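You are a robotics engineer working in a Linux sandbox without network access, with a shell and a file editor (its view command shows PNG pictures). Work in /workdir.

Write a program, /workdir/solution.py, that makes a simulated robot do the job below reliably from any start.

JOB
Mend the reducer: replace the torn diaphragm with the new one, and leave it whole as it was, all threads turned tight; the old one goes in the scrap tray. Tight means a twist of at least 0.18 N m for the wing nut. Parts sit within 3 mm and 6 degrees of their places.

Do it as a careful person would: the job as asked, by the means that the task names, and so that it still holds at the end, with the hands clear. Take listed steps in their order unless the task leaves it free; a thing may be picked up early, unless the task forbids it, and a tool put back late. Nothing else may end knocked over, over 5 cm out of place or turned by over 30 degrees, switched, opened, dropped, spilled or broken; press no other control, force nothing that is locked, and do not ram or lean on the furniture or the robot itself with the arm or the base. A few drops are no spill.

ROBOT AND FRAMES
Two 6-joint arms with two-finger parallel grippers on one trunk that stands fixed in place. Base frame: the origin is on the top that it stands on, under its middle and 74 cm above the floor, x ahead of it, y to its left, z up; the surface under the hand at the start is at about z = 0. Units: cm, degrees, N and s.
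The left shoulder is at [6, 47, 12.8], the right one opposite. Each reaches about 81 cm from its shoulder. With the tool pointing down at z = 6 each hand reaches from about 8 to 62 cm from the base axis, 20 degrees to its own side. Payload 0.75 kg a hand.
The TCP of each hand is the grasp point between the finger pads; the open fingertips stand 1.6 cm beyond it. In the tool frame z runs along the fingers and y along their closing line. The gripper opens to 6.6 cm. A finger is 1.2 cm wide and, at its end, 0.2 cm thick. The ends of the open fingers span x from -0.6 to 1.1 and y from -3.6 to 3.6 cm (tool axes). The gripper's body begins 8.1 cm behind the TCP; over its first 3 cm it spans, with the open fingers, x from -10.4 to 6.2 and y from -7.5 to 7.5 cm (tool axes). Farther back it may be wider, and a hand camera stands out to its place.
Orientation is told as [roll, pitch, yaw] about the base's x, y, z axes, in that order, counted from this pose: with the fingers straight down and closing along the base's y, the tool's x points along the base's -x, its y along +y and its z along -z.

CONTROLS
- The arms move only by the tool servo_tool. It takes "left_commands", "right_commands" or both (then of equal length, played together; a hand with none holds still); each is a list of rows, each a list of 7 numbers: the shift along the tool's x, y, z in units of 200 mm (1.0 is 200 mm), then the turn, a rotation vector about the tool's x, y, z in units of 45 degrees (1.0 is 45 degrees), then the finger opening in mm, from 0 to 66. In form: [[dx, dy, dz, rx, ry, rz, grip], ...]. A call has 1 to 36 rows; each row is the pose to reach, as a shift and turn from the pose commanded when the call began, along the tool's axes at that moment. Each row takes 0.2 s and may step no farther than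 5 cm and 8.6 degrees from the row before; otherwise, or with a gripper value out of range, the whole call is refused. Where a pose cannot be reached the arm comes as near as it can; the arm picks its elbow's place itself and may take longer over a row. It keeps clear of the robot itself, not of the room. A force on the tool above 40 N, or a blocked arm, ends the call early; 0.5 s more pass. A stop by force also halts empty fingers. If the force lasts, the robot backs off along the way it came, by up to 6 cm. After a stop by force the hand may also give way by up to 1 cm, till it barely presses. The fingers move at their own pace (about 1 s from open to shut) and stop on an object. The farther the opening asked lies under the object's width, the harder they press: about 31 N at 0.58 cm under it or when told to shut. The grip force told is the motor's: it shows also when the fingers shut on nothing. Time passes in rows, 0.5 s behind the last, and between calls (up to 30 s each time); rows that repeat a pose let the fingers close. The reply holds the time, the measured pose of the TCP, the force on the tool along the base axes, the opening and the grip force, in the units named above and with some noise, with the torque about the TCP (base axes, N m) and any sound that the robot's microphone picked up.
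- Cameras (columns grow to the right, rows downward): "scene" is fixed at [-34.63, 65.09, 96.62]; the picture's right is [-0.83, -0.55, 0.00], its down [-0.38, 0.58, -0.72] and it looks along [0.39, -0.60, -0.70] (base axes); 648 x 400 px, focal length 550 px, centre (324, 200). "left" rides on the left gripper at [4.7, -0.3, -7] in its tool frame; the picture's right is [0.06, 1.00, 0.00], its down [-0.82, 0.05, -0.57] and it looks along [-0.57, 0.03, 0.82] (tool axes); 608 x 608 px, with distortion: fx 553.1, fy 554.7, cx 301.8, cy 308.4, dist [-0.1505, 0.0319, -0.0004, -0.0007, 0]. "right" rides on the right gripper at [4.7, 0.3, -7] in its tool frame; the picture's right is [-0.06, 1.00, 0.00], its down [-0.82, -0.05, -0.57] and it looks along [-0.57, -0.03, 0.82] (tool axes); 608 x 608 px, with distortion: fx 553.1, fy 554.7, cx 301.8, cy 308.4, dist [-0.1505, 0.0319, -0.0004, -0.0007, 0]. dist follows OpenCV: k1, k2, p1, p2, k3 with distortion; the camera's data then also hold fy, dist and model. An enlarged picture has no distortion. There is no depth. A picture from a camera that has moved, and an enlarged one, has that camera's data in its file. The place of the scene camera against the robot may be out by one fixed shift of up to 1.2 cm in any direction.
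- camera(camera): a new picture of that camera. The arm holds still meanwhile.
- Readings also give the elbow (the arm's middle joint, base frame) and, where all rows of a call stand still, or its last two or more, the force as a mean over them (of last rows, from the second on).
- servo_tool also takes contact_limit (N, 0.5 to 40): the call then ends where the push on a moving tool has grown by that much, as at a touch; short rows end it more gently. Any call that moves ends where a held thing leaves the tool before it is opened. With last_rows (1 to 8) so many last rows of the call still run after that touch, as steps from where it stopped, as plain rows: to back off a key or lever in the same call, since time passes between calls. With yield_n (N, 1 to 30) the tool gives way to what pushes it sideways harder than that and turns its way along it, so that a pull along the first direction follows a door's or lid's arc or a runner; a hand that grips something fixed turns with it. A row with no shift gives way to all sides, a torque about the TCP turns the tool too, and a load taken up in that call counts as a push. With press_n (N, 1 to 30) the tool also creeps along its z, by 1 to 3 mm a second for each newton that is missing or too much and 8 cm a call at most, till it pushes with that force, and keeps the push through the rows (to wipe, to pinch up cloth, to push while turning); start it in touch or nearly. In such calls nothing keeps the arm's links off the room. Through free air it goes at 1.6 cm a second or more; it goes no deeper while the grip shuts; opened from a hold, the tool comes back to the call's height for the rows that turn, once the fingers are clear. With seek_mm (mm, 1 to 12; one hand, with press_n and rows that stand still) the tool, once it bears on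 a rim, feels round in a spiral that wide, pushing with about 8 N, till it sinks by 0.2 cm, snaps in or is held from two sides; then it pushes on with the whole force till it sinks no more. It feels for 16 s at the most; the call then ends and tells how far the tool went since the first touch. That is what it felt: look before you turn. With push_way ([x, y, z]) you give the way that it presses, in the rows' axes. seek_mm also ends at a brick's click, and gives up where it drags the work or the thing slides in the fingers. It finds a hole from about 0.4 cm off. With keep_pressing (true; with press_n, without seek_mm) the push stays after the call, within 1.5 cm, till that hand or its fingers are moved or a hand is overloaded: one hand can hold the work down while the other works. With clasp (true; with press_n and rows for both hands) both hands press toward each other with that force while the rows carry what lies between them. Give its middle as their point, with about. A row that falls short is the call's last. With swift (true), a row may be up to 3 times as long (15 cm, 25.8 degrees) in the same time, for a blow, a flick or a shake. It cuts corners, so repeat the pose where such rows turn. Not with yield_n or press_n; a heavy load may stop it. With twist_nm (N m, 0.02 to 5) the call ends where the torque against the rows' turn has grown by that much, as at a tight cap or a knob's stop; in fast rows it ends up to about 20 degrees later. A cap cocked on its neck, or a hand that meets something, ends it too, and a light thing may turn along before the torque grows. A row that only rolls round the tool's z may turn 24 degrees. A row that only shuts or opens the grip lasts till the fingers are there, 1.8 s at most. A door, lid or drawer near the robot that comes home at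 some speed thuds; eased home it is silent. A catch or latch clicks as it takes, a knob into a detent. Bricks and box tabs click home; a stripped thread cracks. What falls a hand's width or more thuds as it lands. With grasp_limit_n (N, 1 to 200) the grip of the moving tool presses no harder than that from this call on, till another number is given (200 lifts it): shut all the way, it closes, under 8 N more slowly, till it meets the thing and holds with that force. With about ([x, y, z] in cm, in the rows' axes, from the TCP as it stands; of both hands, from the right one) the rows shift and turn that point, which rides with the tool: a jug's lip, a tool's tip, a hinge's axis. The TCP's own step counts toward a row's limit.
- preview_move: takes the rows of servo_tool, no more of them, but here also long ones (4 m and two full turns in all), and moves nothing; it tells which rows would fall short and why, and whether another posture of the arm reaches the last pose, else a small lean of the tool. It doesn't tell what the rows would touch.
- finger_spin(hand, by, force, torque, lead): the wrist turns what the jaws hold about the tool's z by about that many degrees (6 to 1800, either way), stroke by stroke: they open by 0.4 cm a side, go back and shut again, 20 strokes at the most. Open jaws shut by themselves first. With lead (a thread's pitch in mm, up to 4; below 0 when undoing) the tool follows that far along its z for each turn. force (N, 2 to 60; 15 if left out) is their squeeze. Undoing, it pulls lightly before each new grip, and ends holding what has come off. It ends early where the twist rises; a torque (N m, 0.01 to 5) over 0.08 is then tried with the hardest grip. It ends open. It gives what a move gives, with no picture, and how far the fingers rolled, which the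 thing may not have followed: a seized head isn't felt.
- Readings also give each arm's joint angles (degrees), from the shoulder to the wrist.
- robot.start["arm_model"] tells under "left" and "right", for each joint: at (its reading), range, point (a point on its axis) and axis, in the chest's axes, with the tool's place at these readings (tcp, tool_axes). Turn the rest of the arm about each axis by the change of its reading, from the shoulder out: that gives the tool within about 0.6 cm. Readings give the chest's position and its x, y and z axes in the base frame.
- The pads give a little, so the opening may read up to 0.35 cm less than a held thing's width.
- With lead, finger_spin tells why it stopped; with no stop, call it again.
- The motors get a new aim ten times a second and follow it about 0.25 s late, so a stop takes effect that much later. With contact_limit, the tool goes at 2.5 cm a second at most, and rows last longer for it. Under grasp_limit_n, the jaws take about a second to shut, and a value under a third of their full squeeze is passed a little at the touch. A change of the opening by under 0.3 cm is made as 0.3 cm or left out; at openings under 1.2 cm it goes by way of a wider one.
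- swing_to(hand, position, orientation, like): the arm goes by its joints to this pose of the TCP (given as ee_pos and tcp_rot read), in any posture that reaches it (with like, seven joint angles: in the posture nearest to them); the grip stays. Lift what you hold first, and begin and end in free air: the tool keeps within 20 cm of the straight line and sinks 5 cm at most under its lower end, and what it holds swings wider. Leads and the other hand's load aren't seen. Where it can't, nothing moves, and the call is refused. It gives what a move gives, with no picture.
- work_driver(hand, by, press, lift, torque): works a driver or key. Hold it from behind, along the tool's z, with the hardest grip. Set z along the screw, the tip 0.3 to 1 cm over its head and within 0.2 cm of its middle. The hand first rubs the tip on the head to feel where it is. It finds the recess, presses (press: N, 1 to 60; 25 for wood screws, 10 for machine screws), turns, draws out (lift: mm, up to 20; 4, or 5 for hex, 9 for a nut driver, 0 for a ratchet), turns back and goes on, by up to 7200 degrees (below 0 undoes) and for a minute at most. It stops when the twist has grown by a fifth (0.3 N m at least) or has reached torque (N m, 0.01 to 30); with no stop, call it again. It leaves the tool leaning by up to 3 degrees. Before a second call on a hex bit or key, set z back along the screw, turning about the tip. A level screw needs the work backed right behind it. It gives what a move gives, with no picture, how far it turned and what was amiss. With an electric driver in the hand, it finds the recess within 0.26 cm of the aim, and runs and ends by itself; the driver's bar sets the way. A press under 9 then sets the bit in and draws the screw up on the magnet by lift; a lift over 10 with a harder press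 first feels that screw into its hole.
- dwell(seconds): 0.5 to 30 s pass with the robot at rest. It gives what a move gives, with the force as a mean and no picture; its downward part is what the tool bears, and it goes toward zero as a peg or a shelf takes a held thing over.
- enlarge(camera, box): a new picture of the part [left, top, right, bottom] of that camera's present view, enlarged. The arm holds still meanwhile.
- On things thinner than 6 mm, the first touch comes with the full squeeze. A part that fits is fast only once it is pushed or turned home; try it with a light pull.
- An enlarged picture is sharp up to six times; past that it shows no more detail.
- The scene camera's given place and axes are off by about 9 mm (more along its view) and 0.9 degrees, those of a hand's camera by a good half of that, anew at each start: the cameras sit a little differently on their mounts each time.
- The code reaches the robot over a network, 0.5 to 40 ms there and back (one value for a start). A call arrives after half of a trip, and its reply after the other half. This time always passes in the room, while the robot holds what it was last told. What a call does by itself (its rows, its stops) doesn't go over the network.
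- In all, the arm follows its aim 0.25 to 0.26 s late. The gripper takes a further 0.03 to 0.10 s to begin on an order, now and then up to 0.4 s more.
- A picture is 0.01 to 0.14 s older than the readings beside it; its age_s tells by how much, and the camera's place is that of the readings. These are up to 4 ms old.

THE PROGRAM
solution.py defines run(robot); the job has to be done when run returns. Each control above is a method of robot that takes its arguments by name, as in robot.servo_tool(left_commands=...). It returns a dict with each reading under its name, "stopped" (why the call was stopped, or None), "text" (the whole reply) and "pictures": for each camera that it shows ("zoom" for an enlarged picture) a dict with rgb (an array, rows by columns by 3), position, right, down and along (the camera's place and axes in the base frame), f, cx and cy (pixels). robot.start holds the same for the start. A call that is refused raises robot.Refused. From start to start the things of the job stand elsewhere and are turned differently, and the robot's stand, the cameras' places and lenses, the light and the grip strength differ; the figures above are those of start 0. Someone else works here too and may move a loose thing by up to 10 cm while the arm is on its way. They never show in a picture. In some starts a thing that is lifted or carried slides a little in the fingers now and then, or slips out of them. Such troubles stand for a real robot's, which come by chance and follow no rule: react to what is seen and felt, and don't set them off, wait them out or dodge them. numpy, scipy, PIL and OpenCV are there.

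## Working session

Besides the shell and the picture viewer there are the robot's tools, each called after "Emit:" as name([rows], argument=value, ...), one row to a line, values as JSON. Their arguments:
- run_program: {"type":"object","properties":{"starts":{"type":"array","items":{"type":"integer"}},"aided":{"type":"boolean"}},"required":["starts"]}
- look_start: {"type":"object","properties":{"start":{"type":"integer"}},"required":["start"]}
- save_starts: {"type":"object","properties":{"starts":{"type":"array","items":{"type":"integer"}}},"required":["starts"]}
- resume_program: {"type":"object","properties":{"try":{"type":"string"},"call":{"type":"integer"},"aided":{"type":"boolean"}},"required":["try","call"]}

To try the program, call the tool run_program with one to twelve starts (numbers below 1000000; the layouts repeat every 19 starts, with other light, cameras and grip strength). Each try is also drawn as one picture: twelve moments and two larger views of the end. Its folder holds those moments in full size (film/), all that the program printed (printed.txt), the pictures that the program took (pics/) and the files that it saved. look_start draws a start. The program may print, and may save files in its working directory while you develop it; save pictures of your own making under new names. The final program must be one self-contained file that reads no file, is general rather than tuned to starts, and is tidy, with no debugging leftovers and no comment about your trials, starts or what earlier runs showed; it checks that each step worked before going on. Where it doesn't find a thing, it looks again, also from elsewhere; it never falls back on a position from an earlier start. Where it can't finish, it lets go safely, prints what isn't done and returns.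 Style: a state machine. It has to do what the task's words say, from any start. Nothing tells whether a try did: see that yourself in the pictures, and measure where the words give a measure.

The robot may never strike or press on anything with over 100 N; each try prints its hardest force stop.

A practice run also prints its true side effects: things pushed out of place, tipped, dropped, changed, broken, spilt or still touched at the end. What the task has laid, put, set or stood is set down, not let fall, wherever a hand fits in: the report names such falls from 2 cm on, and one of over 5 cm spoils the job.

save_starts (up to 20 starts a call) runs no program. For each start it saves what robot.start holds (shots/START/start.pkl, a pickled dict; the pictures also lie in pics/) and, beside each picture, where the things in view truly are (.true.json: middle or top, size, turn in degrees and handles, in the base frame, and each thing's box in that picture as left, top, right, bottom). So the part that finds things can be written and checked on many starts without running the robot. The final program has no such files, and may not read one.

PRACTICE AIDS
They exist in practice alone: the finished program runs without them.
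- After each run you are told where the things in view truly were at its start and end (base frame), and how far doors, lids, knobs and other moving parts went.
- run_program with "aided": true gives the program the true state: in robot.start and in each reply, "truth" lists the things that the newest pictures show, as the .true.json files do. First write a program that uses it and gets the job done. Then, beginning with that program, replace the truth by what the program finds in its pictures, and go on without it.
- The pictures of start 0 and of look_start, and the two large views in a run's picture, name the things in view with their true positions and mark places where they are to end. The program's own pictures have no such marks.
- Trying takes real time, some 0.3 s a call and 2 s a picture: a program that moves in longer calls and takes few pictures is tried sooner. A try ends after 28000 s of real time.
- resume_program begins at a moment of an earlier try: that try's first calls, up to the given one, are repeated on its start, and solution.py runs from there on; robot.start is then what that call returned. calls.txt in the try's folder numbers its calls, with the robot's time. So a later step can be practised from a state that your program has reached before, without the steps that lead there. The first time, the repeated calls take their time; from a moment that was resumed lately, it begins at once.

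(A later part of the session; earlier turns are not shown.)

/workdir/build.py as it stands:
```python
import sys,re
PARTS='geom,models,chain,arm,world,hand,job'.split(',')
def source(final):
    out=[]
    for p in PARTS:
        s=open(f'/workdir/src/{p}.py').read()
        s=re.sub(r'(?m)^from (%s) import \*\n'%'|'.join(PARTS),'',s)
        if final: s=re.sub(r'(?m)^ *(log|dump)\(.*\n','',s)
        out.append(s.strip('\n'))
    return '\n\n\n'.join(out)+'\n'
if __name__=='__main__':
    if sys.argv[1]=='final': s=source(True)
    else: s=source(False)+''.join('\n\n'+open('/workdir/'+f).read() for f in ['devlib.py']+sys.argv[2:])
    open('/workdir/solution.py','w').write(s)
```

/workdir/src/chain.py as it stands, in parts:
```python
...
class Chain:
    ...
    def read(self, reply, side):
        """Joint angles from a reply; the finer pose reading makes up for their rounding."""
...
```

```bash
cd /workdir && cat src/arm.py src/models.py; cat devlib.py; cat s1.sh; grep -v "^\[.*\] \(fit\|sight\)" runs/041_start223/log.txt | grep -E "=====|TROUBLE|turns" | head -60
```

```text
from chain import *
from models import *

GIVE = np.array([0.8, 0.67, 0.39, 0.8, 0.85, 4.5])      # degrees that each joint yields to 1 N m
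DOUBT = np.array([0.6, 0.8, 0.6, 0.2, 0.2, 0.1])        # N m by which a torque reading may stray
SAG = np.array([0.0, -0.6, -0.2, 0.0, 0.0, 0.0])        # degrees from the joints' rest to their command
SPREAD = np.array([4, 3, 3, 4, 4, 5, 3, 3, 0.15, 0.4, 0.4, 0.7, 0.5, 0.5, 0.5])
TOUCH = 7.5                                             # N of upward push that friction alone doesn't give
TIP = 1.7                                               # the fingertips beyond the TCP


def down(x, y, z, yaw=0.0, lean=0.0):
    """The tool pointing down with its camera looking toward `yaw`, the fingertips leaning that way."""
    return flat(x, y, z, yaw) @ pose(axes=DOWN @ turn((0, -lean, 0)))


def heading(tool):
    return np.degrees(np.arctan2(-tool[0, 1], tool[1, 1]))


def raised(p, height):
    return pose((0, 0, height)) @ p


def softened(info, shift, angle):
    """Square root of a fit's information, after allowing for errors that the fit cannot see."""
    spread = np.linalg.inv(info + 1e-4 * np.eye(6)) + np.diag(np.repeat([shift, angle], 3) ** 2)
    return np.linalg.cholesky(np.linalg.inv(spread)).T


class Arm:
    """One arm. Its poses are true ones: the readings, put right by what the hand camera has seen."""

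    def __init__(self, robot, side):
        self.robot, self.side, self.chain = robot, side, Chain(robot.start, side)
        self.sign = s = 1 if side == "left" else -1
        axes = np.array([[0.06 * s, 0.998, -0.002 * s], [-0.816, 0.048 * s, -0.576], [-0.575, 0.036 * s, 0.818]])
        self.built_mount = pose((4.7, -0.3 * s, -7), Rotation.from_matrix(axes.T).as_matrix())
        self.errors = np.zeros(15)
        self.sightings, self.finger_fit = [], None
        self.grip = 66.0
        self.held = self.hold = None
        self.note(robot.start)

    def note(self, reply):
        self.reply, self.q = reply, self.chain.read(reply, self.side)
        self.gap = reply[self.side + "_finger_gap"]
        self.force = np.array(reply.get(self.side + "_mean force", reply[self.side + "_contact_force"]), float)
        _, axes, points = self.chain.frames(self.q)
        torque = -np.cross(axes, points[4] - points) @ self.force / 100 - axes @ reply[self.side + "_wrist_torque"]
        low, high = 1.3 * self.friction(self.q)
        self.torque = np.clip(torque, low - 0.15, high + 0.15)      # what goes beyond the friction is a contact

    # -- calibration: six joint offsets, a shift of the base and the camera's seat

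    def tool_at(self, q, errors):
        return pose(errors[6:9]) @ self.chain.forward(q + errors[:6])

    def mount_at(self, errors):
        return self.built_mount @ step_pose(errors[9:])

    @property
    def base(self):
        return self.chain.points[0, :2] + self.errors[6:8]

    @property
    def tool(self):
        return self.tool_at(self.q, self.errors)

    @property
    def mount(self):
        return self.mount_at(self.errors)

    @property
    def camera(self):
        return self.tool @ self.mount

    def calibrate(self):
        def misses(errors):
            mount, out = self.mount_at(errors), [errors / SPREAD]
            if self.finger_fit is not None:
                out.append(softened(self.finger_fit.info, 0.03, 1.0) @ pose_step(inv(mount @ self.finger_fit.at)))
            for q, seen, weight, place in self.sightings:
                out.append(weight @ pose_step(inv(self.tool_at(q, errors) @ mount @ seen) @ place))
            return np.concatenate(out)

        self.errors = least_squares(misses, self.errors, x_scale=SPREAD, loss="soft_l1", f_scale=2.0, max_nfev=12).x

    def look(self):
        return View(self.robot.camera(camera=self.side)["pictures"][self.side])

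    def see_fingers(self, view):
        """Learns from the open fingers in a picture how the camera sits on the hand."""
        guesses = [inv(self.built_mount @ pose((0, 0, d))) for d in np.arange(-2.7, 2.8, 0.3)]
        fit = view.search(fingers(self.gap), guesses, 100, [0.5, 0.5, 0.5, 1, 1, 1], tries=6)
        if fit.score > (self.finger_fit.score if self.finger_fit else 0.65):
            self.finger_fit = fit
            self.calibrate()

    # -- reach

    def joints_for(self, goal, near):
        return self.chain.inverse(pose(-self.errors[6:9]) @ goal, near + self.errors[:6]) - self.errors[:6]

    def bearing(self, place):
        """The yaw at which the wrist stands in the middle of its range over a place."""
        x, y = np.asarray(place)[:2] - self.base
        return np.degrees(np.arctan2(y, x))

    def solve(self, goal):
        """The joint angles for a pose, or None where the arm doesn't reach it."""
        bearing = self.bearing(goal[:, 3])
        q = self.joints_for(goal, [-self.sign * bearing, 0, 100, 0, 80, self.sign * wrap(heading(goal) - bearing)])
        low, high = self.chain.range.T
        inside = (q > low + [3, 3, 15, 3, 3, 3]).all() and (q < high - 3).all()
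        return q if inside and norm(gap_between(goal, self.tool_at(q, self.errors))) < 0.05 else None

    # -- motion

    def friction(self, q):
        """A little less than the torques at which each joint starts to slide backward and forward."""
        points = self.chain.frames(q)[2]
        reach = norm((points[4] - points[1])[:2]) / 100
        return np.array([[-0.14, -0.3 - 3.6 * reach, -1.05, -0.015, -0.07, -0.02],
                         [0.14, 0.23 + 1.6 * reach, 0.8, 0.015, 0.07, 0.02]])

    def send(self, rows, **options):
        self.note(self.robot.servo_tool(**{self.side + "_commands": rows}, **options))
        return self.reply["stopped"]

    def play(self, path, hold=1, **options):
        """Runs joint targets as rows, leading each joint through its friction."""
        start, before, torque, aims = self.q, self.q, self.torque, [self.q + GIVE * self.torque]
        for q in path:
            low, high = self.friction(q)
            way = np.sign(q - before) * (np.abs(q - before) > 0.01)
            torque = np.select([way < 0, way > 0], [low, high], np.clip(torque, low, high))
            aim = q + GIVE * torque
            step = gap_between(self.chain.forward(aim), self.chain.forward(aims[-1]))
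            aims += list(np.linspace(aims[-1], aim, 2 + int(max(norm(step[:3]) / 4.6, norm(step[3:]) / 8.2)))[1:])
            before = q
        back = inv(self.chain.forward(aims[0] + SAG))
        steps = [pose_step(back @ self.chain.forward(aim + SAG)) for aim in aims[1:] + aims[-1:] * hold]
        stopped = self.send([[*(s[:3] / 20).tolist(), *(s[3:] / 45).tolist(), self.grip] for s in steps], **options)
        expected = np.where((self.q - start) * way > 0.06, torque, np.clip((aims[-1] - self.q) / GIVE, low, high))
        self.torque = np.where(np.abs(expected - self.torque) < DOUBT, expected, self.torque)
        return stopped

    def move(self, goal, pace=2.5):
        """A straight move at `pace` cm a row; tells why it stopped, if it did."""
        end = self.solve(goal)
        if end is None:
            return "out of reach"
        while True:
            start = self.tool[:3, 3]
            swing = abs(end - self.q)
            count = 1 + int(max(norm(goal[:3, 3] - start) / pace, swing[[0, 4, 5]].sum() / 7.5, swing[1:3].max() / (2 * pace)))
            path = []
            for part in np.arange(1, min(count, 22) + 1) / count:
                q = self.q + part * (end - self.q)
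                path.append(self.joints_for(pose(start + part * (goal[:3, 3] - start), self.tool_at(q, self.errors)[:3, :3]), q))
            stopped = self.play(path)
            if stopped or count <= 22:
                return stopped

    def trim(self, goal, sink=0.0):
        """Sinks by the big joints, which so keep their way of sliding, and steers sideways by the wrist."""
        way, slopes = gap_between(goal, self.tool), self.chain.slopes(self.q + self.errors[:6])[1]
        change = np.linalg.solve(slopes, [0, 0, -sink, 0, 0, way[5]])
        change[3:5] += 0.8 * np.linalg.lstsq(slopes[:2, 3:5], way[:2], rcond=None)[0]
        return self.play([self.q + change])

    def settle(self, goal, close=0.12, high=0.2, tries=4):
        """Corrects with all joints until the tool is near the goal."""
        for _ in range(tries):
            way = gap_between(goal, self.tool)
            if norm(way[:2]) < close and abs(way[2]) < high and norm(way[3:]) < 0.8:
                return True
            if abs(way[2]) < high and norm(way[:2]) < 0.2 and norm(way[3:]) < 0.6:
                self.trim(goal)
            else:
                self.play([self.q + 0.85 * (self.joints_for(goal, self.q) - self.q)])
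        return False

    def steer(self, goal):
        """Brings the tool over the goal by the wrist alone, which follows more finely than the big joints."""
        for _ in range(3):
            if norm(gap_between(goal, self.tool)[:2]) > 0.04 and self.force[2] < TOUCH:
                self.trim(goal)

    def descend(self, goal, step=0.3):
        """Goes straight down to the goal, or until the tool bears on something; tells how high it stays."""
        stalled = 0
        while stalled < 3 and self.force[2] < TOUCH:
            height = self.tool[2, 3] - goal[2, 3]
            sink = min(step, max(0.7 * height, 0.1))
            if height < 0.07 or self.trim(goal, sink):
                break
            stalled = stalled + 1 if self.tool[2, 3] - goal[2, 3] > height - 0.15 * sink else 0
        return self.tool[2, 3] - goal[2, 3]

    def relax(self):
        """Takes the strain off the joints, so that they neither press nor creep."""
        middle = self.friction(self.q).mean(0)
        step = pose_step(inv(self.chain.forward(self.q + GIVE * self.torque + SAG))
                         @ self.chain.forward(self.q + GIVE * middle + SAG))
        self.send([[*(step[:3] / 20 * k).tolist(), *(step[3:] / 45 * k).tolist(), self.grip] for k in (0.5, 1, 1, 1)])

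    def press(self, force, rows):
        """Creeps along the fingers until it pushes with that force; below 0 it pulls."""
        self.send([[0, 0, 0, 0, 0, 0, self.grip]] * rows, press_n=abs(force), push_way=[0, 0, float(np.sign(force))])

    def set_grip(self, width, **options):
        self.grip = float(np.clip(10 * width, 0, 66))
        return self.send([[0, 0, 0, 0, 0, 0, self.grip]] * 3, **options)

    def roll(self, angle, pace=20.0, sink=0.0, hold=0, **options):
        """Turns the hand about its own axis; a positive angle is counter-clockwise, seen from above."""
        count = max(1, int(np.ceil(abs(angle) / pace)))
        rows = [[0, 0, sink / 20 * k / count, 0, 0, -angle / 45 * k / count, self.grip] for k in range(1, count + 1)]
        return self.send(rows + rows[-1:] * hold, **options)
from geom import *

# ---------------------------------------------------------------- the parts (own frames: origin under the middle, z up)

STUD_Y, STUD_TOP = 6.6, 7.1
SEAT_Z, FLANGE_Z, LUG_TOP = 4.6, 5.0, 5.6       # where diaphragm, cover and nuts rest
THREAD_TOP, PITCH = 6.23, 0.1                   # where a nut rests before its thread takes
THREAD_TURNS = (THREAD_TOP - LUG_TOP) / PITCH
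TRAY_FLOOR, LEAFLET_TOP = 0.4, 26.5


def along_x(corners, y, z):
    """A turned solid laid over, so that its axis points along -x."""
    return np.c_[-corners[:, 2], corners[:, 0] + y, corners[:, 1] + z]


def ring(radius, z, centre=(0, 0), sides=48):
    """A wafer that only adds a round edge."""
    return lathe([(radius, z), (radius, z + 0.012)], centre, sides)


def rounded(half_x, half_y, radius, low, high):
    return prism([(x * (half_x - radius + radius * np.cos(a)), y * (half_y - radius + radius * np.sin(a)))
                  for x in (-1, 1) for y in (-1, 1) for a in np.radians([0, 30, 60, 90])], low, high)


def lugs(low, high):
    a = np.radians(np.linspace(16, 90, 5))
    side = [(1.67, 4.55)] + list(zip(0.43 + 0.6 * np.cos(a), 6.89 + 0.6 * np.sin(a)))
    return paired(prism(side + [(-x, y) for x, y in side], low, high))


def base_solids():
    bolts = [lathe([(0.61, 0.3), (0.61, 0.74)], (x, y), 6, 30) for x in (-3.7, 3.7) for y in (-7.2, 7.2)]
    studs = paired(lathe([(0.3, 4.9), (0.3, STUD_TOP - 0.15), (0.19, STUD_TOP)], (0, STUD_Y), 14))
    solenoid = along_x(lathe([(1.34, 4), (1.34, 7.0), (1.15, 7.2)], sides=20), -2.0, 1.9)
    return [slab(4.99, 8.48, 0, 0.37), *bolts, *studs, solenoid]


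def cover_solids(low):
    return [lathe([(5.2, low), (5.2, 0.6), (4.0, 1.3), (1.6, 2.3)], sides=64), *lugs(low, 0.6),
            lathe([(1.59, 2.0), (1.59, 4.0), (1.4, 4.2)], sides=36)]


def nut_solids():
    wing = [(0.5, 0.12), (1.15, 0.36), (1.55, 1.08), (1.46, 1.59), (1.04, 1.67), (0.5, 0.83)]
    return [lathe([(0.7, 0), (0.7, 0.85)], sides=24), ring(0.335, 0.85, sides=16),
            *paired(np.array([(x, y, z) for y, z in wing for x in (-0.14, 0.14)]))]


def diaphragm(colour):
    solids = [lathe([(4.2, 0), (4.2, 0.24)], sides=64), ring(2.21, 0.4),
              lathe([(0.61, 0.4), (0.61, 2.05), (0.56, 2.1)], sides=24)]
    return Shape(solids, [], colour, lathe([(2.8, 0.3), (3.7, 0.3)], sides=12))


def leaflet():
    sheet = np.array([(x + thick, y, z) for x, z in ((-9.65, 0), (4.9, LEAFLET_TOP)) for y in (-21, 21) for thick in (0, 0.03)])
    margins = [(-9.75 + 14.55 * part, y, LEAFLET_TOP * part) for part in np.linspace(0.04, 0.96, 7) for y in (-19.7, -6.5, 6.5, 19.7)]
    beside = [(x, side * y, 0) for x in (-7.5, -5.5) for y in (24, 26, 28) for side in (-1, 1)]
    return Shape([sheet, slab(9.6, 21, 0, 0.03)], [], "pale", margins, beside)


def fingers(gap):
    """Both fingers in the tool's frame."""
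    corners = [(0.83, 0, 1.64), (0.83, 0.13, 1.64), (-0.18, 0, 1.7), (-0.18, 0.13, 1.7),
               (1.97, 0.6, -4.36), (1.97, 2.98, -4.36), (-2.64, 0.68, -4.3), (-2.64, 2.98, -4.3)]
    return Shape([(np.array(corners) + (0, gap / 2, 0)) * (1, side, 1) for side in (-1, 1)], crease=170)


BODY_FILL = [lathe([(4.9, 0.4), (4.9, 3.9)], sides=24),
             along_x(lathe([(0.8, 4), (0.8, 5.7), (0.45, 7.2)], sides=8), 2.1, 2.4)]
SOLENOID = along_x(lathe([(1.4, 5.9), (1.4, 6.6)], sides=8), -2.0, 1.9)
CLOSED = Shape(base_solids() + [c + (0, 0, FLANGE_Z) for c in cover_solids(-1.0)], BODY_FILL, "blue", SOLENOID)
OPEN = Shape(base_solids() + [lathe([(5.2, 4.15), (5.2, FLANGE_Z)], sides=64), *lugs(3.8, FLANGE_Z),
                              ring(4.43, FLANGE_Z, sides=64)], BODY_FILL, "blue", SOLENOID)
COVER = Shape(cover_solids(0.0) + paired(ring(0.36, 0.6, (0, STUD_Y), 16)), [], "pale", lathe([(4.6, 1.05), (3.0, 1.8)], sides=10))
NUT = Shape(nut_solids(), [], "brass", np.vstack([lathe([(0.52, 0.88), (0.73, 0.45)], sides=10),
                                                  [(x, y, 1.0) for x in (-0.16, 0.16) for y in (-1.1, 1.1)]]))
TORN, FRESH, LEAFLET = diaphragm("dark"), diaphragm("red"), leaflet()
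TRAY = Shape([rounded(6.47, 7.47, 1.0, 0, 2.65), rounded(6.23, 7.23, 0.8, 2.65, 2.662)], [], "red",
             np.array([(x, y, 2.7) for x in (-5.2, -2, 2, 5.2) for y in (-6.2, -2, 2, 6.2)]))
import inspect, pickle, time as _time
from PIL import Image, ImageDraw
np.set_printoptions(suppress=True,linewidth=200,precision=2)
CALLS=[]; DUMPS=[0]; STAGE=['']; NCALL=[0]; LAST=[None]
def log(*a):
    f=lambda x: '%.2f/%d/c%.1f'%(x.score,x.count,x.colour) if isinstance(x,Fit) else '%.2f'%x if isinstance(x,float) else str(x)
    with open('log.txt','a') as o: print('[%d c%d]'%(DUMPS[0],NCALL[0]),*map(f,a),file=o)
def dump(view,items,tag):
    im=Image.fromarray(view.rgb); d=ImageDraw.Draw(im); sh,at=items[0]
    if at[2,3]>1:
        for u,v in view.edges(sh,at,items[1:],4)[1]: d.point([(u,v),(u+1,v)],fill=(0,255,0))
    im.save('d%03d_%s.jpg'%(DUMPS[0],tag),quality=85); DUMPS[0]+=1
class Spy:
    def __init__(s,robot): s.r=robot; s.start=robot.start; s.Refused=robot.Refused; s.seen={}
    def __getattr__(s,name):
        def f(**k):
            NCALL[0]+=1; r=getattr(s.r,name)(**k); LAST[0]=r
            if name!='camera': CALLS.append((NCALL[0],k,{a:b for a,b in r.items() if a not in('pictures','truth','text')},[f.function for f in inspect.stack(0)[1:6]]))
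            if r.get('sound'): log('SOUND',r['sound'])
            if r.get('stopped') and 'twist' not in r['stopped']: log('STOPPED',r['stopped'][:150])
            if name=='camera':
                for t in r.get('truth') or []:
                    if t['name'] in('scrap','lid','white spirit bottle'): continue
                    c=np.array([*t['centre'],t['yaw'],t.get('tilt',0)],float); old=s.seen.setdefault(t['name'],[])
                    if not any(norm((c-o)*(1,1,1,0,0.1))<0.3 for o in old[-3:]): old.append(c); log('   truth',t['name'],c)
            return r
        return f
def _look(self):
    v=_old_look(self); r=LAST[0]; pic=r['pictures'][self.side]
    m=dict(n=DUMPS[0],call=NCALL[0],side=self.side,q=self.q,errors=self.errors,mount=self.mount,tool=self.tool,gap=self.gap,held=self.held and self.held.name,hold=self.hold,truth=r.get('truth'),time=r.get('time'),stage=STAGE[0],pic={k:x for k,x in pic.items() if k!='rgb'})
    pickle.dump(m,open('meta.pkl','ab'))
    return v
_old_look=Arm.look; Arm.look=_look
def keep(job,state):
    b=job.bench
    d=dict(call=NCALL[0],state=state.name,pending=job.pending.name,reducer=b.reducer,leaflet=b.leaflet,taken=b.taken,
           things=[{k:v for k,v in vars(t).items() if k in('at','lost','askew','stage','turns')} for t in b.things],
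           hands=[dict(errors=h.errors,grip=h.grip,hold=h.hold,low=h.low,torque=h.torque,sightings=h.sightings,held=b.things.index(h.held) if h.held else None,ff=h.finger_fit and vars(h.finger_fit)) for h in job.hands])
    pickle.dump(d,open('states.pkl','ab'))
def run(robot):
    job=Job(Spy(robot))
    try: job.run()
    finally: pickle.dump((CALLS,{k:v for k,v in robot.start.items() if k!='pictures'}),open('calls.pkl','wb')); log('end',LAST[0].get('time'),'cpu',_time.process_time())
for r in "$@"; do echo == $r; grep -E "TROUBLE|above|entry|seen |sits|turns|end |STOPPED|SOUND" runs/$r/log.txt | cut -c1-${W:-120}; done
[0 c0] ===== CLEAR_VIEW
[0 c0] ===== SEARCH
[6 c14] ===== RIGHT_FALLEN
[14 c54] TROUBLE a wing nut doesn't stand yet
[14 c54] ===== RECOVER
[14 c57] ===== SEARCH
[20 c71] ===== RIGHT_FALLEN
[23 c99] ===== SEARCH
[23 c99] ===== START_NUTS
[29 c132] ===== RUN_NUTS
[33 c197] turns 0.09 5.53
[33 c197] ===== START_NUTS
[33 c197] ===== TIGHTEN_NUTS
[37 c267] ===== FINISH
```

```bash
cd /workdir && python3 build.py dev && python3 -c "import ast;ast.parse(open('solution.py').read())" && echo ok && cat src/geom.py src/chain.py
```

```text
ok
import collections
import contextlib
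import enum
import itertools

import cv2
import numpy as np
from scipy.optimize import least_squares
from scipy.spatial import ConvexHull
from scipy.spatial.transform import Rotation

# ---------------------------------------------------------------- poses (4 x 4, cm and degrees)


def pose(place=(0, 0, 0), axes=None):
    out = np.eye(4)
    out[:3, 3] = place
    if axes is not None:
        out[:3, :3] = axes
    return out


def turn(vector):
    return Rotation.from_rotvec(np.asarray(vector, float), degrees=True).as_matrix()


def flat(x, y, z=0.0, yaw=0.0):
    return pose((x, y, z), turn((0, 0, yaw)))


def inv(p):
    return pose(-p[:3, :3].T @ p[:3, 3], p[:3, :3].T)


def apply(p, points):
    return np.asarray(points, float) @ p[:3, :3].T + p[:3, 3]


def step_pose(step):
    return pose(step[:3], turn(step[3:]))


def pose_step(p):
    return np.r_[p[:3, 3], Rotation.from_matrix(p[:3, :3]).as_rotvec(degrees=True)]


def yaw_of(p):
    return np.degrees(np.arctan2(p[1, 0] - p[0, 1], p[0, 0] + p[1, 1]))


def tilt_of(p):
    return np.degrees(np.arccos(np.clip(p[2, 2], -1, 1)))


def tilt_way(p):
    return np.degrees(np.arctan2(p[1, 2], p[0, 2]))


def wrap(angle, period=360.0):
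    return (angle + period / 2) % period - period / 2


def norm(v):
    return float(np.linalg.norm(v))


def ramp(value, none, full):
    return np.clip((value - none) / (full - none), 0, 1)


# ---------------------------------------------------------------- shapes made of convex solids


def lathe(profile, centre=(0, 0), sides=48, phase=0.0):
    """Corners of a solid turned about z; the profile lists (radius, height)."""
    a = np.radians(phase + np.arange(sides) * 360 / sides)
    return np.vstack([np.c_[centre[0] + r * np.cos(a), centre[1] + r * np.sin(a), np.full(sides, z)]
                      for r, z in profile])


def prism(outline, low, high):
    return np.array([(x, y, z) for z in (low, high) for x, y in outline], float)


def slab(half_x, half_y, low, high):
    return prism([(-half_x, -half_y), (half_x, -half_y), (half_x, half_y), (-half_x, half_y)], low, high)


def paired(corners):
    """A solid and its twin half a turn round."""
    return [corners, corners * (-1, -1, 1)]


class Shape:
    """Convex solids; those in `drawn` give edges to look for, and all of them hide what lies behind.

    The points in `patch` lie on its surface where that has the named colour, those in `halo` beside it."""

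    def __init__(self, drawn, plain=(), colour=None, patch=(), halo=(), crease=32.0):
        self.colour, self.patch, self.halo = colour, np.reshape(patch, (-1, 3)), np.reshape(halo, (-1, 3))
        self.planes, self.spheres, edges, first = [], [], [], 0
        for k, corners in enumerate(list(drawn) + list(plain)):
            hull = ConvexHull(corners)
            self.planes.append(np.unique(hull.equations.round(5), axis=0))
            middle = (corners.max(0) + corners.min(0)) / 2
            self.spheres.append((middle, np.linalg.norm(corners - middle, axis=1).max()))
            if k < len(drawn):
                for face, others in enumerate(hull.neighbors):
                    for away, other in enumerate(others):
                        n1, n2 = hull.equations[face, :3], hull.equations[other, :3]
                        if other > face and n1 @ n2 < 0.99999:
                            edges.append(np.r_[np.delete(hull.simplices[face], away) + first, n1, n2, k])
                first += len(corners)
        if edges:
            edges = np.array(edges)
            self.corners = np.vstack(drawn)
            self.ends = edges[:, :2].astype(int)
            self.n1, self.n2, self.owner = edges[:, 2:5], edges[:, 5:8], edges[:, 8]
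            self.sharp = (self.n1 * self.n2).sum(1) < np.cos(np.radians(crease))

    def hides(self, eye, points, owners=-1):
        """Which of the points are hidden from the eye (both in the shape's frame) or lie on another solid."""
        rays = points - eye
        length = np.linalg.norm(rays, axis=1)
        hidden, owners = np.zeros(len(points), bool), np.broadcast_to(owners, len(points))
        for k, (planes, (middle, radius)) in enumerate(zip(self.planes, self.spheres)):
            along = rays @ (middle - eye) / length
            near = np.flatnonzero(~hidden & (norm(middle - eye) ** 2 - along ** 2 < radius ** 2))
            if len(near):
                height = planes[:, :3] @ eye + planes[:, 3] + np.where(owners[near, None] == k, 0.004, -0.004)
                slope = rays[near] @ planes[:, :3].T
                t = -height / np.where(np.abs(slope) < 1e-9, 1e-9, slope)
                enter = np.where(slope < 0, t, 0).max(1)
                leave = np.where(slope >= 0, t, np.inf).min(1)
                hidden[near] = (enter < leave) & (enter < 1)
        return hidden

    def outline(self, eye, spacing):
        """Points on the edges that show from the eye, about `spacing` radians apart, and their directions."""
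        a, b = self.corners[self.ends[:, 0]], self.corners[self.ends[:, 1]]
        front1, front2 = ((eye - a) * self.n1).sum(1) > 0, ((eye - a) * self.n2).sum(1) > 0
        shown = np.flatnonzero((front1 != front2) | (self.sharp & front1))
        a, b = a[shown], b[shown]
        span = np.linalg.norm(np.cross(a - eye, b - eye), axis=1) / ((a - eye) * (b - eye)).sum(1).clip(1e-3)
        total = np.r_[0, np.cumsum(span.clip(1e-6, 2))]
        marks = np.arange(spacing / 2, total[-1], spacing)
        k = np.searchsorted(total, marks) - 1
        part = (marks - total[k]) / (total[k + 1] - total[k])
        points = a[k] + part[:, None] * (b[k] - a[k])
        seen = ~self.hides(eye, points, self.owner[shown][k])
        return points[seen], ((b - a) / np.linalg.norm(b - a, axis=1)[:, None])[k][seen]


# ---------------------------------------------------------------- pictures


class View:
    """One picture with its lens. All poses handed to it are in the camera's frame."""

    def __init__(self, picture):
        self.rgb = np.ascontiguousarray(picture["rgb"])
        self.focal = np.array([picture["f"], picture.get("fy", picture["f"])], float)
        self.centre = np.array([picture["cx"], picture["cy"]], float) - 0.5
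        self.dist = np.array(picture.get("dist", np.zeros(5)), float)
        self.size = np.array(self.rgb.shape[1::-1])
        self.told = pose(picture["position"], Rotation.from_matrix(
            np.array([picture["right"], picture["down"], picture["along"]], float).T).as_matrix())
        self.smooth = cv2.GaussianBlur(self.rgb.astype(np.float32), (0, 0), 0.8)
        r, g, b = cv2.split(100 * np.sqrt(self.smooth / 255 + 0.02))
        self.tone = cv2.merge([(r + g + b) / 3, 0.9 * (r - b), 1.3 * (g - (r + b) / 2)])

    def coloured(self, name):
        """How much each pixel has the colour, from 0 to 1."""
        r, g, b = cv2.split(self.smooth)
        if name == "red":
            return ramp((r - np.maximum(g, b)) / (r + 20), 0.2, 0.35)
        if name == "blue":
            return ramp((b - np.maximum(r, g)) / (b + 20), 0.2, 0.35)
        if name == "brass":
            return ramp((g - b) / (r + 20), 0.18, 0.32) * ramp(r - g, -5, 5)
        if name == "pale":
            return ramp(r / np.percentile(r, 97), 0.45, 0.7) * ramp(g / (r + 1), 0.6, 0.75)
        return ramp(np.maximum(r, b), 150, 110) * ramp(np.abs(r - b) / (r + b + 20), 0.25, 0.15)

    def project(self, points):
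        x, y = (points[:, :2] / points[:, 2:].clip(0.5)).T.clip(-1.3, 1.3)
        k1, k2, p1, p2, k3 = self.dist
        rr = x * x + y * y
        gain = 1 + rr * (k1 + rr * (k2 + rr * k3))
        return np.c_[x * gain + 2 * p1 * x * y + p2 * (rr + 2 * x * x),
                     y * gain + p1 * (rr + 2 * y * y) + 2 * p2 * x * y] * self.focal + self.centre

    def rays(self, pixels):
        lens = np.array([[self.focal[0], 0, self.centre[0]], [0, self.focal[1], self.centre[1]], [0, 0, 1]])
        plane = cv2.undistortPoints(np.asarray(pixels, float).reshape(-1, 1, 2), lens, self.dist)[:, 0]
        return np.c_[plane, np.ones(len(plane))]

    def inside(self, pixels, margin=3):
        return ((pixels > margin) & (pixels < self.size - 1 - margin)).all(1)

    def shown(self, points, blockers):
        """The points' pixels, and which of them are in plain sight."""
        pixels = self.project(points)
        keep = self.inside(pixels)
        for other, other_at in blockers:
            back = inv(other_at)
            keep[keep] = ~other.hides(back[:3, 3], apply(back, points[keep]))
        return pixels, keep

    def patches(self, shape, at, blockers):
        """The pixels that should have the shape's colour, and those that should not."""
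        pixels, keep = self.shown(apply(at, np.vstack([shape.patch, shape.halo])), [*blockers, (shape, at)])
        own = np.arange(len(pixels)) < len(shape.patch)
        return [np.round(pixels[keep & side]).astype(int) for side in (own, ~own)]

    def edges(self, shape, at, blockers=(), gap=4.0):
        """Visible edge points of a shape: in its own frame, in the picture, and their normals there."""
        points, ways = shape.outline(inv(at)[:3, 3], gap / self.focal[0])
        seen = apply(at, points)
        pixels, keep = self.shown(seen, blockers)
        ahead = self.project(seen + 0.01 * ways @ at[:3, :3].T) - pixels
        normals = ahead[:, ::-1] * (1, -1) / np.linalg.norm(ahead, axis=1).clip(1e-9)[:, None]
        return points[keep], pixels[keep], normals[keep]

    def nearest_edges(self, pixels, normals, reach):
        """Offset along each normal of the likeliest edge within reach, and its strength from 0 to 1."""
        span = int(np.ceil(reach)) + 2
        steps = np.arange(-span, span + 1, dtype=float)
        line = pixels[:, None] + steps[None, :, None] * normals[:, None]
        side = (normals[:, ::-1] * (1, -1))[:, None]
        profile = sum(cv2.remap(self.tone, (line + s * side).astype(np.float32), None, cv2.INTER_LINEAR,
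                                borderMode=cv2.BORDER_REPLICATE) for s in (-1.5, 0, 1.5)) / 3
        slope = np.linalg.norm(profile[:, 2:] - profile[:, :-2], axis=2) / 2
        left, mid, right = slope[:, :-2], slope[:, 1:-1], slope[:, 2:]
        strength = np.where((mid > left) & (mid >= right), mid ** 2 / (mid ** 2 + 1.5 ** 2), 0)
        best = (strength * np.exp(-0.5 * (steps[2:-2] / (0.7 * reach)) ** 2)).argmax(1)
        rows = np.arange(len(pixels))
        left, mid, right = left[rows, best], mid[rows, best], right[rows, best]
        fine = 0.5 * (right - left) / (2 * mid - left - right).clip(1e-6)
        return steps[2:-2][best] + fine.clip(-0.5, 0.5), strength[rows, best]

    def fit(self, shape, at, sigma, blockers=(), reach=8.0):
        """Settles a shape's edges on the picture's, keeping within about sigma (own frame) of the start."""
        start, prior = at, np.diag(1 / np.square(np.asarray(sigma, float)))
        found = Fit(at)
        for near in np.r_[np.geomspace(reach, 2.0, 6), 2.0]:
            points, pixels, normals = self.edges(shape, at, blockers)
            if len(points) < 12:
                return Fit(at)
            offset, strength = self.nearest_edges(pixels, normals, near)
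            goal = pixels + offset[:, None] * normals
            slopes = np.stack([((self.project(apply(at @ step_pose(s), points)) - pixels) * normals).sum(1)
                               for s in 0.01 * np.eye(6)], axis=1) / 0.01
            for _ in range(3):
                miss = ((goal - self.project(apply(at, points))) * normals).sum(1)
                weight = 0.25 * strength ** 2 / (1 + (miss / (0.4 * near)) ** 2) ** 2
                info = slopes.T @ (slopes * weight[:, None])
                at = at @ step_pose(np.linalg.solve(
                    info + prior, slopes.T @ (weight * miss) - prior @ pose_step(inv(start) @ at)))
            found = Fit(at, float(np.mean(strength * np.exp(-0.5 * (miss / 1.0) ** 2))), len(points), info)
        return found

    def response(self, shrink):
        """For each of twelve edge directions, how much each pixel looks like such an edge."""
        small = cv2.resize(self.tone, None, fx=1 / shrink, fy=1 / shrink, interpolation=cv2.INTER_AREA)
        gx, gy = cv2.Sobel(small, cv2.CV_32F, 1, 0) / 8, cv2.Sobel(small, cv2.CV_32F, 0, 1) / 8
        xx, xy, yy = (gx * gx).sum(2), (gx * gy).sum(2), (gy * gy).sum(2)
        maps = []
        for a in np.arange(12) * np.pi / 12:
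            power = xx * np.cos(a) ** 2 + 2 * xy * np.cos(a) * np.sin(a) + yy * np.sin(a) ** 2
            like = (power / (xx + yy + 1e-6)) ** 4 * (xx + yy) / (xx + yy + 2.0 ** 2)
            like = cv2.GaussianBlur(cv2.dilate(like.astype(np.float32), np.ones((2, 2))), (0, 0), 0.8)
            maps.append(like - 0.7 * cv2.blur(like, (9, 9)))
        return maps

    def search(self, shape, guesses, window, sigma, blockers=(), shrink=3, tries=4, up=None):
        """Slides each guess by up to `window` pixels, square to `up` or its own z; fits the best few and keeps the best."""
        span, colour = int(window / shrink), self.coloured(shape.colour)
        maps = self.response(shrink) + [cv2.resize(colour, None, fx=1 / shrink, fy=1 / shrink, interpolation=cv2.INTER_AREA)]
        maps = [cv2.copyMakeBorder(m, span, span + 1, span, span + 1, cv2.BORDER_CONSTANT, value=0) for m in maps]

        def tally(kinds, pixels):
            cells = np.round((pixels + 0.5) / shrink - 0.5).astype(int)
            return sum(maps[k][v:v + 2 * span + 1, u:u + 2 * span + 1] for k, (u, v) in zip(kinds, cells))

        ranked = []
        for at in guesses:
            points, pixels, normals = self.edges(shape, at, blockers)
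            if len(points) < 12:
                continue
            pick = np.linspace(0, len(points) - 1, min(len(points), 220)).astype(int)
            bins = np.round(np.arctan2(normals[pick, 1], normals[pick, 0]) / np.pi * 12).astype(int) % 12
            patch, halo = (tally([12] * len(p), p) / (len(p) + 1) for p in self.patches(shape, at, blockers))
            votes = tally(bins, pixels[pick]) / (len(pick) + 15) * (1 + 2 * np.maximum(patch - 2 * halo, 0))
            middle, normal = apply(at, points).mean(0), at[:3, 2] if up is None else up
            for _ in range(2):
                v, u = np.unravel_index(votes.argmax(), votes.shape)
                ray = self.rays(self.project(middle[None]) + shrink * np.array([u - span, v - span]))[0]
                ranked.append((votes[v, u], pose(ray * (middle @ normal) / (ray @ normal) - middle) @ at))
                votes[max(v - 4, 0):v + 5, max(u - 4, 0):u + 5] = -np.inf
        ranked.sort(key=lambda item: -item[0])
        fits = [self.fit(shape, at, sigma, blockers, 3.0 * shrink) for _, at in ranked[:tries]]
        for fit in fits:
            patch, halo = (colour[p[:, 1], p[:, 0]] for p in self.patches(shape, fit.at, blockers))
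            fit.colour = patch.mean() if len(patch) else 0.5 if shape.colour else 1.0
            fit.colour = max(0.0, fit.colour - 2 * halo.sum() / (len(halo) + 1))
        return max(fits, key=lambda fit: fit.merit, default=Fit(np.eye(4)))


class Fit:
    """A shape's pose in a picture, the share of its edges that were found, their number, and its certainty."""

    def __init__(self, at, score=0.0, count=0, info=None):
        self.at, self.score, self.count, self.colour = at, score, count, 1.0
        self.info = np.zeros((6, 6)) if info is None else info

    @property
    def merit(self):
        return self.score * self.count / (self.count + 15) * (0.4 + 0.6 * min(1.0, self.colour / 0.7))
from geom import *

# ---------------------------------------------------------------- the arm's kinematics

DOWN = np.diag([-1.0, 1.0, -1.0])
JOINTS = [0, 1, 3, 4, 5, 6]


def told_pose(reply, side):
    angles = reply[side + "_tcp_rot"]
    return pose(reply[side + "_ee_pos"], Rotation.from_euler("xyz", angles, degrees=True).as_matrix() @ DOWN)


def gap_between(goal, now):
    """Shift and turn, along the base's axes, that lead from one pose to the other."""
    return np.r_[goal[:3, 3] - now[:3, 3], Rotation.from_matrix(goal[:3, :3] @ now[:3, :3].T).as_rotvec(degrees=True)]


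class Chain:
    def __init__(self, start, side):
        model = start["arm_model"][side]
        self.at = np.array(model["at"], float)[JOINTS]
        self.range = np.array(model["range"], float)[JOINTS]
        self.points = np.array(model["point"], float)[JOINTS] + start["chest position"]
        axes = np.array(model["axis"], float)[JOINTS]
        self.axes = axes / np.linalg.norm(axes, axis=1)[:, None]
        self.tool = pose(np.add(model["tcp"], start["chest position"]),
                         Rotation.from_matrix(np.array(model["tool_axes"], float).T).as_matrix())

    def frames(self, q):
        """The tool's pose, and each joint's axis and a point on it."""
        spins = Rotation.from_rotvec(self.axes * (q - self.at)[:, None], degrees=True).as_matrix()
        total, axes, points = np.eye(4), [], []
        for spin, axis, point in zip(spins, self.axes, self.points):
            axes.append(total[:3, :3] @ axis)
            points.append(apply(total, point))
            total = total @ pose(point - spin @ point, spin)
        return total @ self.tool, np.array(axes), np.array(points)

    def forward(self, q):
        return self.frames(q)[0]

    def slopes(self, q):
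        tool, axes, points = self.frames(q)
        return tool, np.vstack([np.radians(np.cross(axes, tool[:3, 3] - points)).T, axes.T])

    def inverse(self, goal, q):
        q = np.array(q, float)
        for _ in range(40):
            tool, slopes = self.slopes(q)
            change = np.linalg.solve(slopes.T @ slopes + 1e-5 * np.eye(6), slopes.T @ gap_between(goal, tool))
            q += change * min(1.0, 15.0 / max(norm(change), 1e-9))
            if norm(change) < 1e-4:
                break
        return q

    def read(self, reply, side):
        """Joint angles from a reply; the finer pose reading makes up for their rounding."""
        q = np.array(reply[side + "_joint angles"], float)[JOINTS]
        tool, slopes = self.slopes(q)
        weight = 1 / np.array([0.01, 0.01, 0.01, 0.04, 0.04, 0.04])
        a = slopes * weight[:, None]
        return q + np.linalg.solve(a.T @ a + np.eye(6) / 0.04 ** 2,
                                   a.T @ (gap_between(told_pose(reply, side), tool) * weight))
```

Emit:
run_program(starts=[240,241,242,243,244,245,246,247,248,249,250,251])

```text
start 240: the program ran to its end; ended at 1156 s after 643 calls; force stops 0; side effects: none; picture: runs/042_start240/film.png
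truly, at the start (base frame, cm): new diaphragm middle [13.7, 29.5, 1.1], turned 57.0 degrees; reducer cover middle [14.5, 14.0, 7.1], turned -90.0 degrees; wing nut middle [14.5, 20.6, 6.5], turned -90.0 degrees; wing nut middle [14.5, 7.4, 6.5], turned -90.0 degrees; leaflet middle [40.1, 3.9, 13.3], turned -79.0 degrees; scrap tray middle [14.5, -17.0, 1.4], turned -90.0 degrees
truly, at the end (base frame, cm): reducer cover middle [14.5, 14.1, 7.1], turned -90.0 degrees; wing nut middle [14.5, 20.6, 6.5], turned 1.0 degrees; wing nut middle [14.5, 7.4, 6.5], turned -79.0 degrees; torn diaphragm middle [14.5, -16.9, 1.5], turned -97.0 degrees; scrap top [14.5, -16.9, 0.4], turned -90.0 degrees; scrap tray middle [14.5, -16.9, 1.4], turned -90.0 degrees
The reducer is mended.

start 241: the program ran to its end; ended at 1186 s after 669 calls; force stops 0; side effects: none; picture: runs/042_start241/film.png
truly, at the start (base frame, cm): new diaphragm middle [27.4, 20.2, 1.1], turned -111.0 degrees; reducer cover middle [14.5, 14.0, 7.1], turned -90.0 degrees; wing nut middle [14.5, 20.6, 6.5], turned -90.0 degrees; wing nut middle [14.5, 7.4, 6.5], turned -90.0 degrees; scrap top [14.5, -17.0, 0.4], turned -90.0 degrees; leaflet middle [46.0, 5.6, 13.3], turned -94.0 degrees; scrap tray middle [14.5, -17.0, 1.4], turned -90.0 degrees
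truly, at the end (base frame, cm): reducer cover middle [14.5, 14.1, 7.1], turned -90.0 degrees; wing nut middle [14.5, 20.6, 6.5], turned -64.0 degrees; wing nut middle [14.5, 7.4, 6.5], turned -94.0 degrees; torn diaphragm middle [14.3, -16.8, 1.5], turned -112.0 degrees; scrap top [14.5, -17.0, 0.4], turned -90.0 degrees; scrap tray middle [14.5, -17.0, 1.4], turned -90.0 degrees
The reducer is mended.

start 242: the program ran to its end; ended at 1387 s after 791 calls; force stops 1, the hardest at 40 N; side effects: none; picture: runs/042_start242/film.png
truly, at the start (base frame, cm): new diaphragm middle [16.0, 19.6, 1.1], turned -42.0 degrees; reducer cover middle [14.5, 4.0, 7.1], turned -90.0 degrees; wing nut middle [14.5, 10.6, 6.5], turned -90.0 degrees; wing nut middle [14.5, -2.6, 6.5], turned -90.0 degrees; scrap top [14.5, -27.0, 0.4], turned -90.0 degrees; leaflet middle [36.6, 13.5, 13.3], turned -87.0 degrees; scrap tray middle [14.5, -27.0, 1.4], turned -90.0 degrees
truly, at the end (base frame, cm): reducer cover middle [14.5, 3.9, 7.1], turned -90.0 degrees; wing nut middle [14.5, 10.6, 6.5], turned -27.0 degrees; wing nut middle [14.5, -2.6, 6.5], turned -88.0 degrees; torn diaphragm middle [15.6, -25.9, 1.5], turned -30.0 degrees; scrap top [14.5, -27.0, 0.4], turned -90.0 degrees; scrap tray middle [14.5, -27.0, 1.4], turned -90.0 degrees; leaflet middle [36.6, 13.5, 13.3], turned -87.0 degrees
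Trouble in the step 'put the torn diaphragm in the scrap tray': the scrap tray isn't found
Trouble in the step 'turn the wing nuts tight': a wing nut isn't down tight
The reducer is mended.

start 243: the program ran to its end; ended at 1164 s after 671 calls; force stops 0; side effects: none; picture: runs/042_start243/film.png
truly, at the start (base frame, cm): new diaphragm middle [13.1, 19.7, 1.1], turned -45.0 degrees; reducer cover middle [29.5, 9.0, 7.1], turned -90.0 degrees; wing nut middle [29.5, 15.6, 6.5], turned -90.0 degrees; scrap top [29.5, -22.0, 0.4], turned -90.0 degrees; scrap tray middle [29.5, -22.0, 1.4], turned -90.0 degrees; leaflet middle [54.6, 16.1, 13.3], turned -88.0 degrees
truly, at the end (base frame, cm): reducer cover middle [29.5, 8.9, 7.1], turned -90.0 degrees; wing nut middle [29.5, 15.6, 6.5], turned 176.0 degrees; wing nut middle [29.5, 2.4, 6.5], turned 130.0 degrees; torn diaphragm middle [29.5, -21.9, 1.5], turned -111.0 degrees; scrap top [29.6, -22.0, 0.4], turned -90.0 degrees; scrap tray middle [29.6, -22.0, 1.4], turned -90.0 degrees
The reducer is mended.

start 244: the program ran to its end; ended at 1220 s after 670 calls; force stops 0; side effects: none; picture: runs/042_start244/film.png
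truly, at the start (base frame, cm): new diaphragm middle [10.1, 29.4, 1.1], turned -5.0 degrees; reducer cover middle [14.5, 4.0, 7.1], turned -90.0 degrees; wing nut middle [14.5, 10.6, 6.5], turned -90.0 degrees; wing nut middle [14.5, -2.6, 6.5], turned -90.0 degrees; scrap top [14.5, -27.0, 0.4], turned -90.0 degrees; leaflet middle [37.9, 0.6, 13.3], turned -95.0 degrees; scrap tray middle [14.5, -27.0, 1.4], turned -90.0 degrees
truly, at the end (base frame, cm): reducer cover middle [14.5, 4.1, 7.1], turned -91.0 degrees; wing nut middle [14.5, 10.6, 6.5], turned -18.0 degrees; wing nut middle [14.5, -2.6, 6.5], turned -66.0 degrees; torn diaphragm middle [14.5, -27.0, 1.5], turned -133.0 degrees; scrap top [14.5, -27.0, 0.4], turned -90.0 degrees; scrap tray middle [14.5, -27.0, 1.4], turned -90.0 degrees
The reducer is mended.

start 245: the program ran to its end; ended at 1225 s after 688 calls; force stops 0; side effects: none; picture: runs/042_start245/film.png
truly, at the start (base frame, cm): new diaphragm middle [7.3, 24.4, 1.1], turned -42.0 degrees; reducer cover middle [14.5, 4.0, 7.1], turned -90.0 degrees; wing nut middle [14.5, 10.6, 6.5], turned -90.0 degrees; wing nut middle [14.5, -2.6, 6.5], turned -90.0 degrees; scrap top [14.5, -27.0, 0.4], turned -90.0 degrees; leaflet middle [38.1, 14.8, 13.3], turned -80.0 degrees; scrap tray middle [14.5, -27.0, 1.4], turned -90.0 degrees
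truly, at the end (base frame, cm): reducer cover middle [14.4, 3.9, 7.1], turned -90.0 degrees; wing nut middle [14.5, 10.6, 6.5], turned -29.0 degrees; wing nut middle [14.5, -2.6, 6.5], turned -78.0 degrees; torn diaphragm middle [14.6, -27.0, 1.5], turned -58.0 degrees; scrap top [14.5, -27.0, 0.4], turned -90.0 degrees; scrap tray middle [14.5, -27.0, 1.4], turned -90.0 degrees; leaflet middle [38.1, 14.8, 13.3], turned -80.0 degrees
Trouble in the step 'seat the new diaphragm': the new diaphragm slipped out of the fingers
The reducer is mended.

start 246: the program ran to its end; ended at 374 s after 156 calls; force stops 0; side effects: none; picture: runs/042_start246/film.png
truly, at the start (base frame, cm): new diaphragm middle [15.0, 24.3, 1.1], turned 11.0 degrees; reducer cover middle [19.5, 9.0, 7.1], turned -90.0 degrees; wing nut middle [19.5, 15.6, 6.5], turned -90.0 degrees; wing nut middle [19.5, 2.4, 6.5], turned -90.0 degrees; scrap top [19.5, -22.0, 0.4], turned -90.0 degrees; leaflet middle [44.5, 7.0, 13.3], turned -87.0 degrees; scrap tray middle [19.5, -22.0, 1.4], turned -90.0 degrees
truly, at the end (base frame, cm): new diaphragm middle [15.0, 24.3, 1.1], turned 11.0 degrees; reducer cover middle [19.5, 9.0, 7.1], turned -90.0 degrees; wing nut middle [19.5, 15.6, 6.5], turned -90.0 degrees; wing nut middle [19.5, 2.4, 6.5], turned -90.0 degrees; scrap top [19.5, -22.0, 0.4], turned -90.0 degrees; scrap tray middle [19.5, -22.0, 1.4], turned -90.0 degrees
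Trouble in the step 'find the reducer and its leaflet': the left camera doesn't make out the reducer
Trouble in the step 'find the reducer and its leaflet': the left camera doesn't make out the reducer
Trouble in the step 'find the reducer and its leaflet': the left camera doesn't make out the reducer
Trouble in the step 'find the reducer and its leaflet': the left camera doesn't make out the reducer
Trouble in the step 'find the reducer and its leaflet': the left camera doesn't make out the reducer
Trouble in the step 'find the reducer and its leaflet': the left camera doesn't make out the reducer
Trouble in the step 'find the reducer and its leaflet': the left camera doesn't make out the reducer
Not done: find the reducer and its leaflet; find the loose things; set a fallen thing down flat; take off the wing nuts; lift off the cover; put the torn diaphragm in the scrap tray; seat the new diaphragm; put the cover back; put the wing nuts on their studs; run the wing nuts down; turn the wing nuts tight

start 247: the program ran to its end; ended at 1252 s after 682 calls; force stops 0; side effects: none; picture: runs/042_start247/film.png
truly, at the start (base frame, cm): new diaphragm middle [22.4, 20.3, 1.1], turned 78.0 degrees; reducer cover middle [14.5, 4.0, 7.1], turned -90.0 degrees; wing nut middle [14.5, 10.6, 6.5], turned -90.0 degrees; wing nut middle [14.5, -2.6, 6.5], turned -90.0 degrees; scrap top [14.5, -27.0, 0.4], turned -90.0 degrees; leaflet middle [43.0, -0.9, 13.3], turned -89.0 degrees; scrap tray middle [14.5, -27.0, 1.4], turned -90.0 degrees
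truly, at the end (base frame, cm): reducer cover middle [14.5, 4.0, 7.1], turned -90.0 degrees; wing nut middle [14.5, 10.6, 6.5], turned -72.0 degrees; wing nut middle [14.5, -2.6, 6.5], turned -138.0 degrees; torn diaphragm middle [14.5, -26.8, 1.5], turned -133.0 degrees; scrap top [14.5, -27.0, 0.4], turned -90.0 degrees; scrap tray middle [14.5, -27.0, 1.4], turned -90.0 degrees
The reducer is mended.

start 248: the program ran to its end; ended at 1220 s after 659 calls; force stops 0; side effects: none; picture: runs/042_start248/film.png
truly, at the start (base frame, cm): new diaphragm middle [17.6, 33.5, 1.1], turned 1.0 degrees; reducer cover middle [14.5, 4.0, 7.1], turned -90.0 degrees; wing nut middle [14.5, 10.6, 6.5], turned -90.0 degrees; wing nut middle [14.5, -2.6, 6.5], turned -90.0 degrees; scrap top [14.5, -27.0, 0.4], turned -90.0 degrees; leaflet middle [41.0, 5.3, 13.3], turned -71.0 degrees; scrap tray middle [14.5, -27.0, 1.4], turned -90.0 degrees
truly, at the end (base frame, cm): reducer cover middle [14.5, 4.0, 7.1], turned -90.0 degrees; wing nut middle [14.5, 10.6, 6.5], turned -23.0 degrees; wing nut middle [14.5, -2.6, 6.5], turned -135.0 degrees; torn diaphragm middle [14.5, -26.9, 1.5], turned -133.0 degrees; scrap top [14.5, -27.0, 0.4], turned -90.0 degrees; white spirit bottle middle [52.0, 63.0, 12.2], turned -100.0 degrees; scrap tray middle [14.5, -27.0, 1.4], turned -90.0 degrees
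Trouble in the step 'seat the new diaphragm': the new diaphragm is no longer where it was
The reducer is mended.

start 249: the program ran to its end; ended at 1149 s after 651 calls; force stops 0; side effects: none; picture: runs/042_start249/film.png
truly, at the start (base frame, cm): new diaphragm middle [11.2, 28.2, 1.1], turned -34.0 degrees; reducer cover middle [19.5, 9.0, 7.1], turned -90.0 degrees; wing nut middle [19.5, 15.6, 6.5], turned -90.0 degrees; wing nut middle [19.5, 2.4, 6.5], turned -90.0 degrees; scrap top [19.5, -22.0, 0.4], turned -90.0 degrees; leaflet middle [51.9, 8.1, 13.3], turned -95.0 degrees; scrap tray middle [19.5, -22.0, 1.4], turned -90.0 degrees
truly, at the end (base frame, cm): reducer cover middle [19.5, 9.0, 7.1], turned -90.0 degrees; wing nut middle [19.5, 15.6, 6.5], turned 175.0 degrees; wing nut middle [19.5, 2.4, 6.5], turned -35.0 degrees; torn diaphragm middle [19.5, -21.9, 1.5], turned -119.0 degrees; scrap top [19.5, -21.9, 0.4], turned -90.0 degrees; scrap tray middle [19.5, -21.9, 1.4], turned -90.0 degrees; white spirit bottle middle [57.0, 68.0, 12.2], turned -100.0 degrees
The reducer is mended.

start 250: the program ran to its end; ended at 1205 s after 667 calls; force stops 0; side effects: none; picture: runs/042_start250/film.png
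truly, at the start (base frame, cm): new diaphragm middle [14.4, 30.1, 1.1], turned -72.0 degrees; reducer cover middle [19.5, 4.0, 7.1], turned -90.0 degrees; wing nut middle [19.5, 10.6, 6.5], turned -90.0 degrees; wing nut middle [19.5, -2.6, 6.5], turned -90.0 degrees; scrap top [19.5, -27.0, 0.4], turned -90.0 degrees; leaflet middle [46.3, -5.3, 13.3], turned -110.0 degrees; scrap tray middle [19.5, -27.0, 1.4], turned -90.0 degrees
truly, at the end (base frame, cm): reducer cover middle [19.4, 4.1, 7.1], turned -90.0 degrees; wing nut middle [19.5, 10.6, 6.5], turned 117.0 degrees; wing nut middle [19.5, -2.6, 6.5], turned -82.0 degrees; torn diaphragm middle [19.5, -27.0, 1.5], turned -139.0 degrees; scrap top [19.5, -27.0, 0.4], turned -90.0 degrees; scrap tray middle [19.5, -27.0, 1.4], turned -90.0 degrees; white spirit bottle middle [57.0, 63.0, 12.2], turned -100.0 degrees
The reducer is mended.

start 251: the program ran to its end; ended at 1124 s after 627 calls; force stops 0; side effects: none; picture: runs/042_start251/film.png
truly, at the start (base frame, cm): new diaphragm middle [11.9, 25.6, 1.1], turned -103.0 degrees; reducer cover middle [29.5, 9.0, 7.1], turned -90.0 degrees; wing nut middle [29.5, 15.6, 6.5], turned -90.0 degrees; wing nut middle [29.5, 2.4, 6.5], turned -90.0 degrees; scrap top [29.5, -22.0, 0.4], turned -90.0 degrees; leaflet middle [51.6, 3.3, 13.3], turned -99.0 degrees; scrap tray middle [29.5, -22.0, 1.4], turned -90.0 degrees
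truly, at the end (base frame, cm): reducer cover middle [29.4, 9.1, 7.1], turned -90.0 degrees; wing nut middle [29.5, 15.6, 6.5], turned -161.0 degrees; wing nut middle [29.5, 2.4, 6.5], turned 157.0 degrees; torn diaphragm middle [29.4, -21.8, 1.5], turned -110.0 degrees; scrap top [29.4, -21.8, 0.4], turned -90.0 degrees; scrap tray middle [29.4, -21.8, 1.4], turned -90.0 degrees
The reducer is mended.
```

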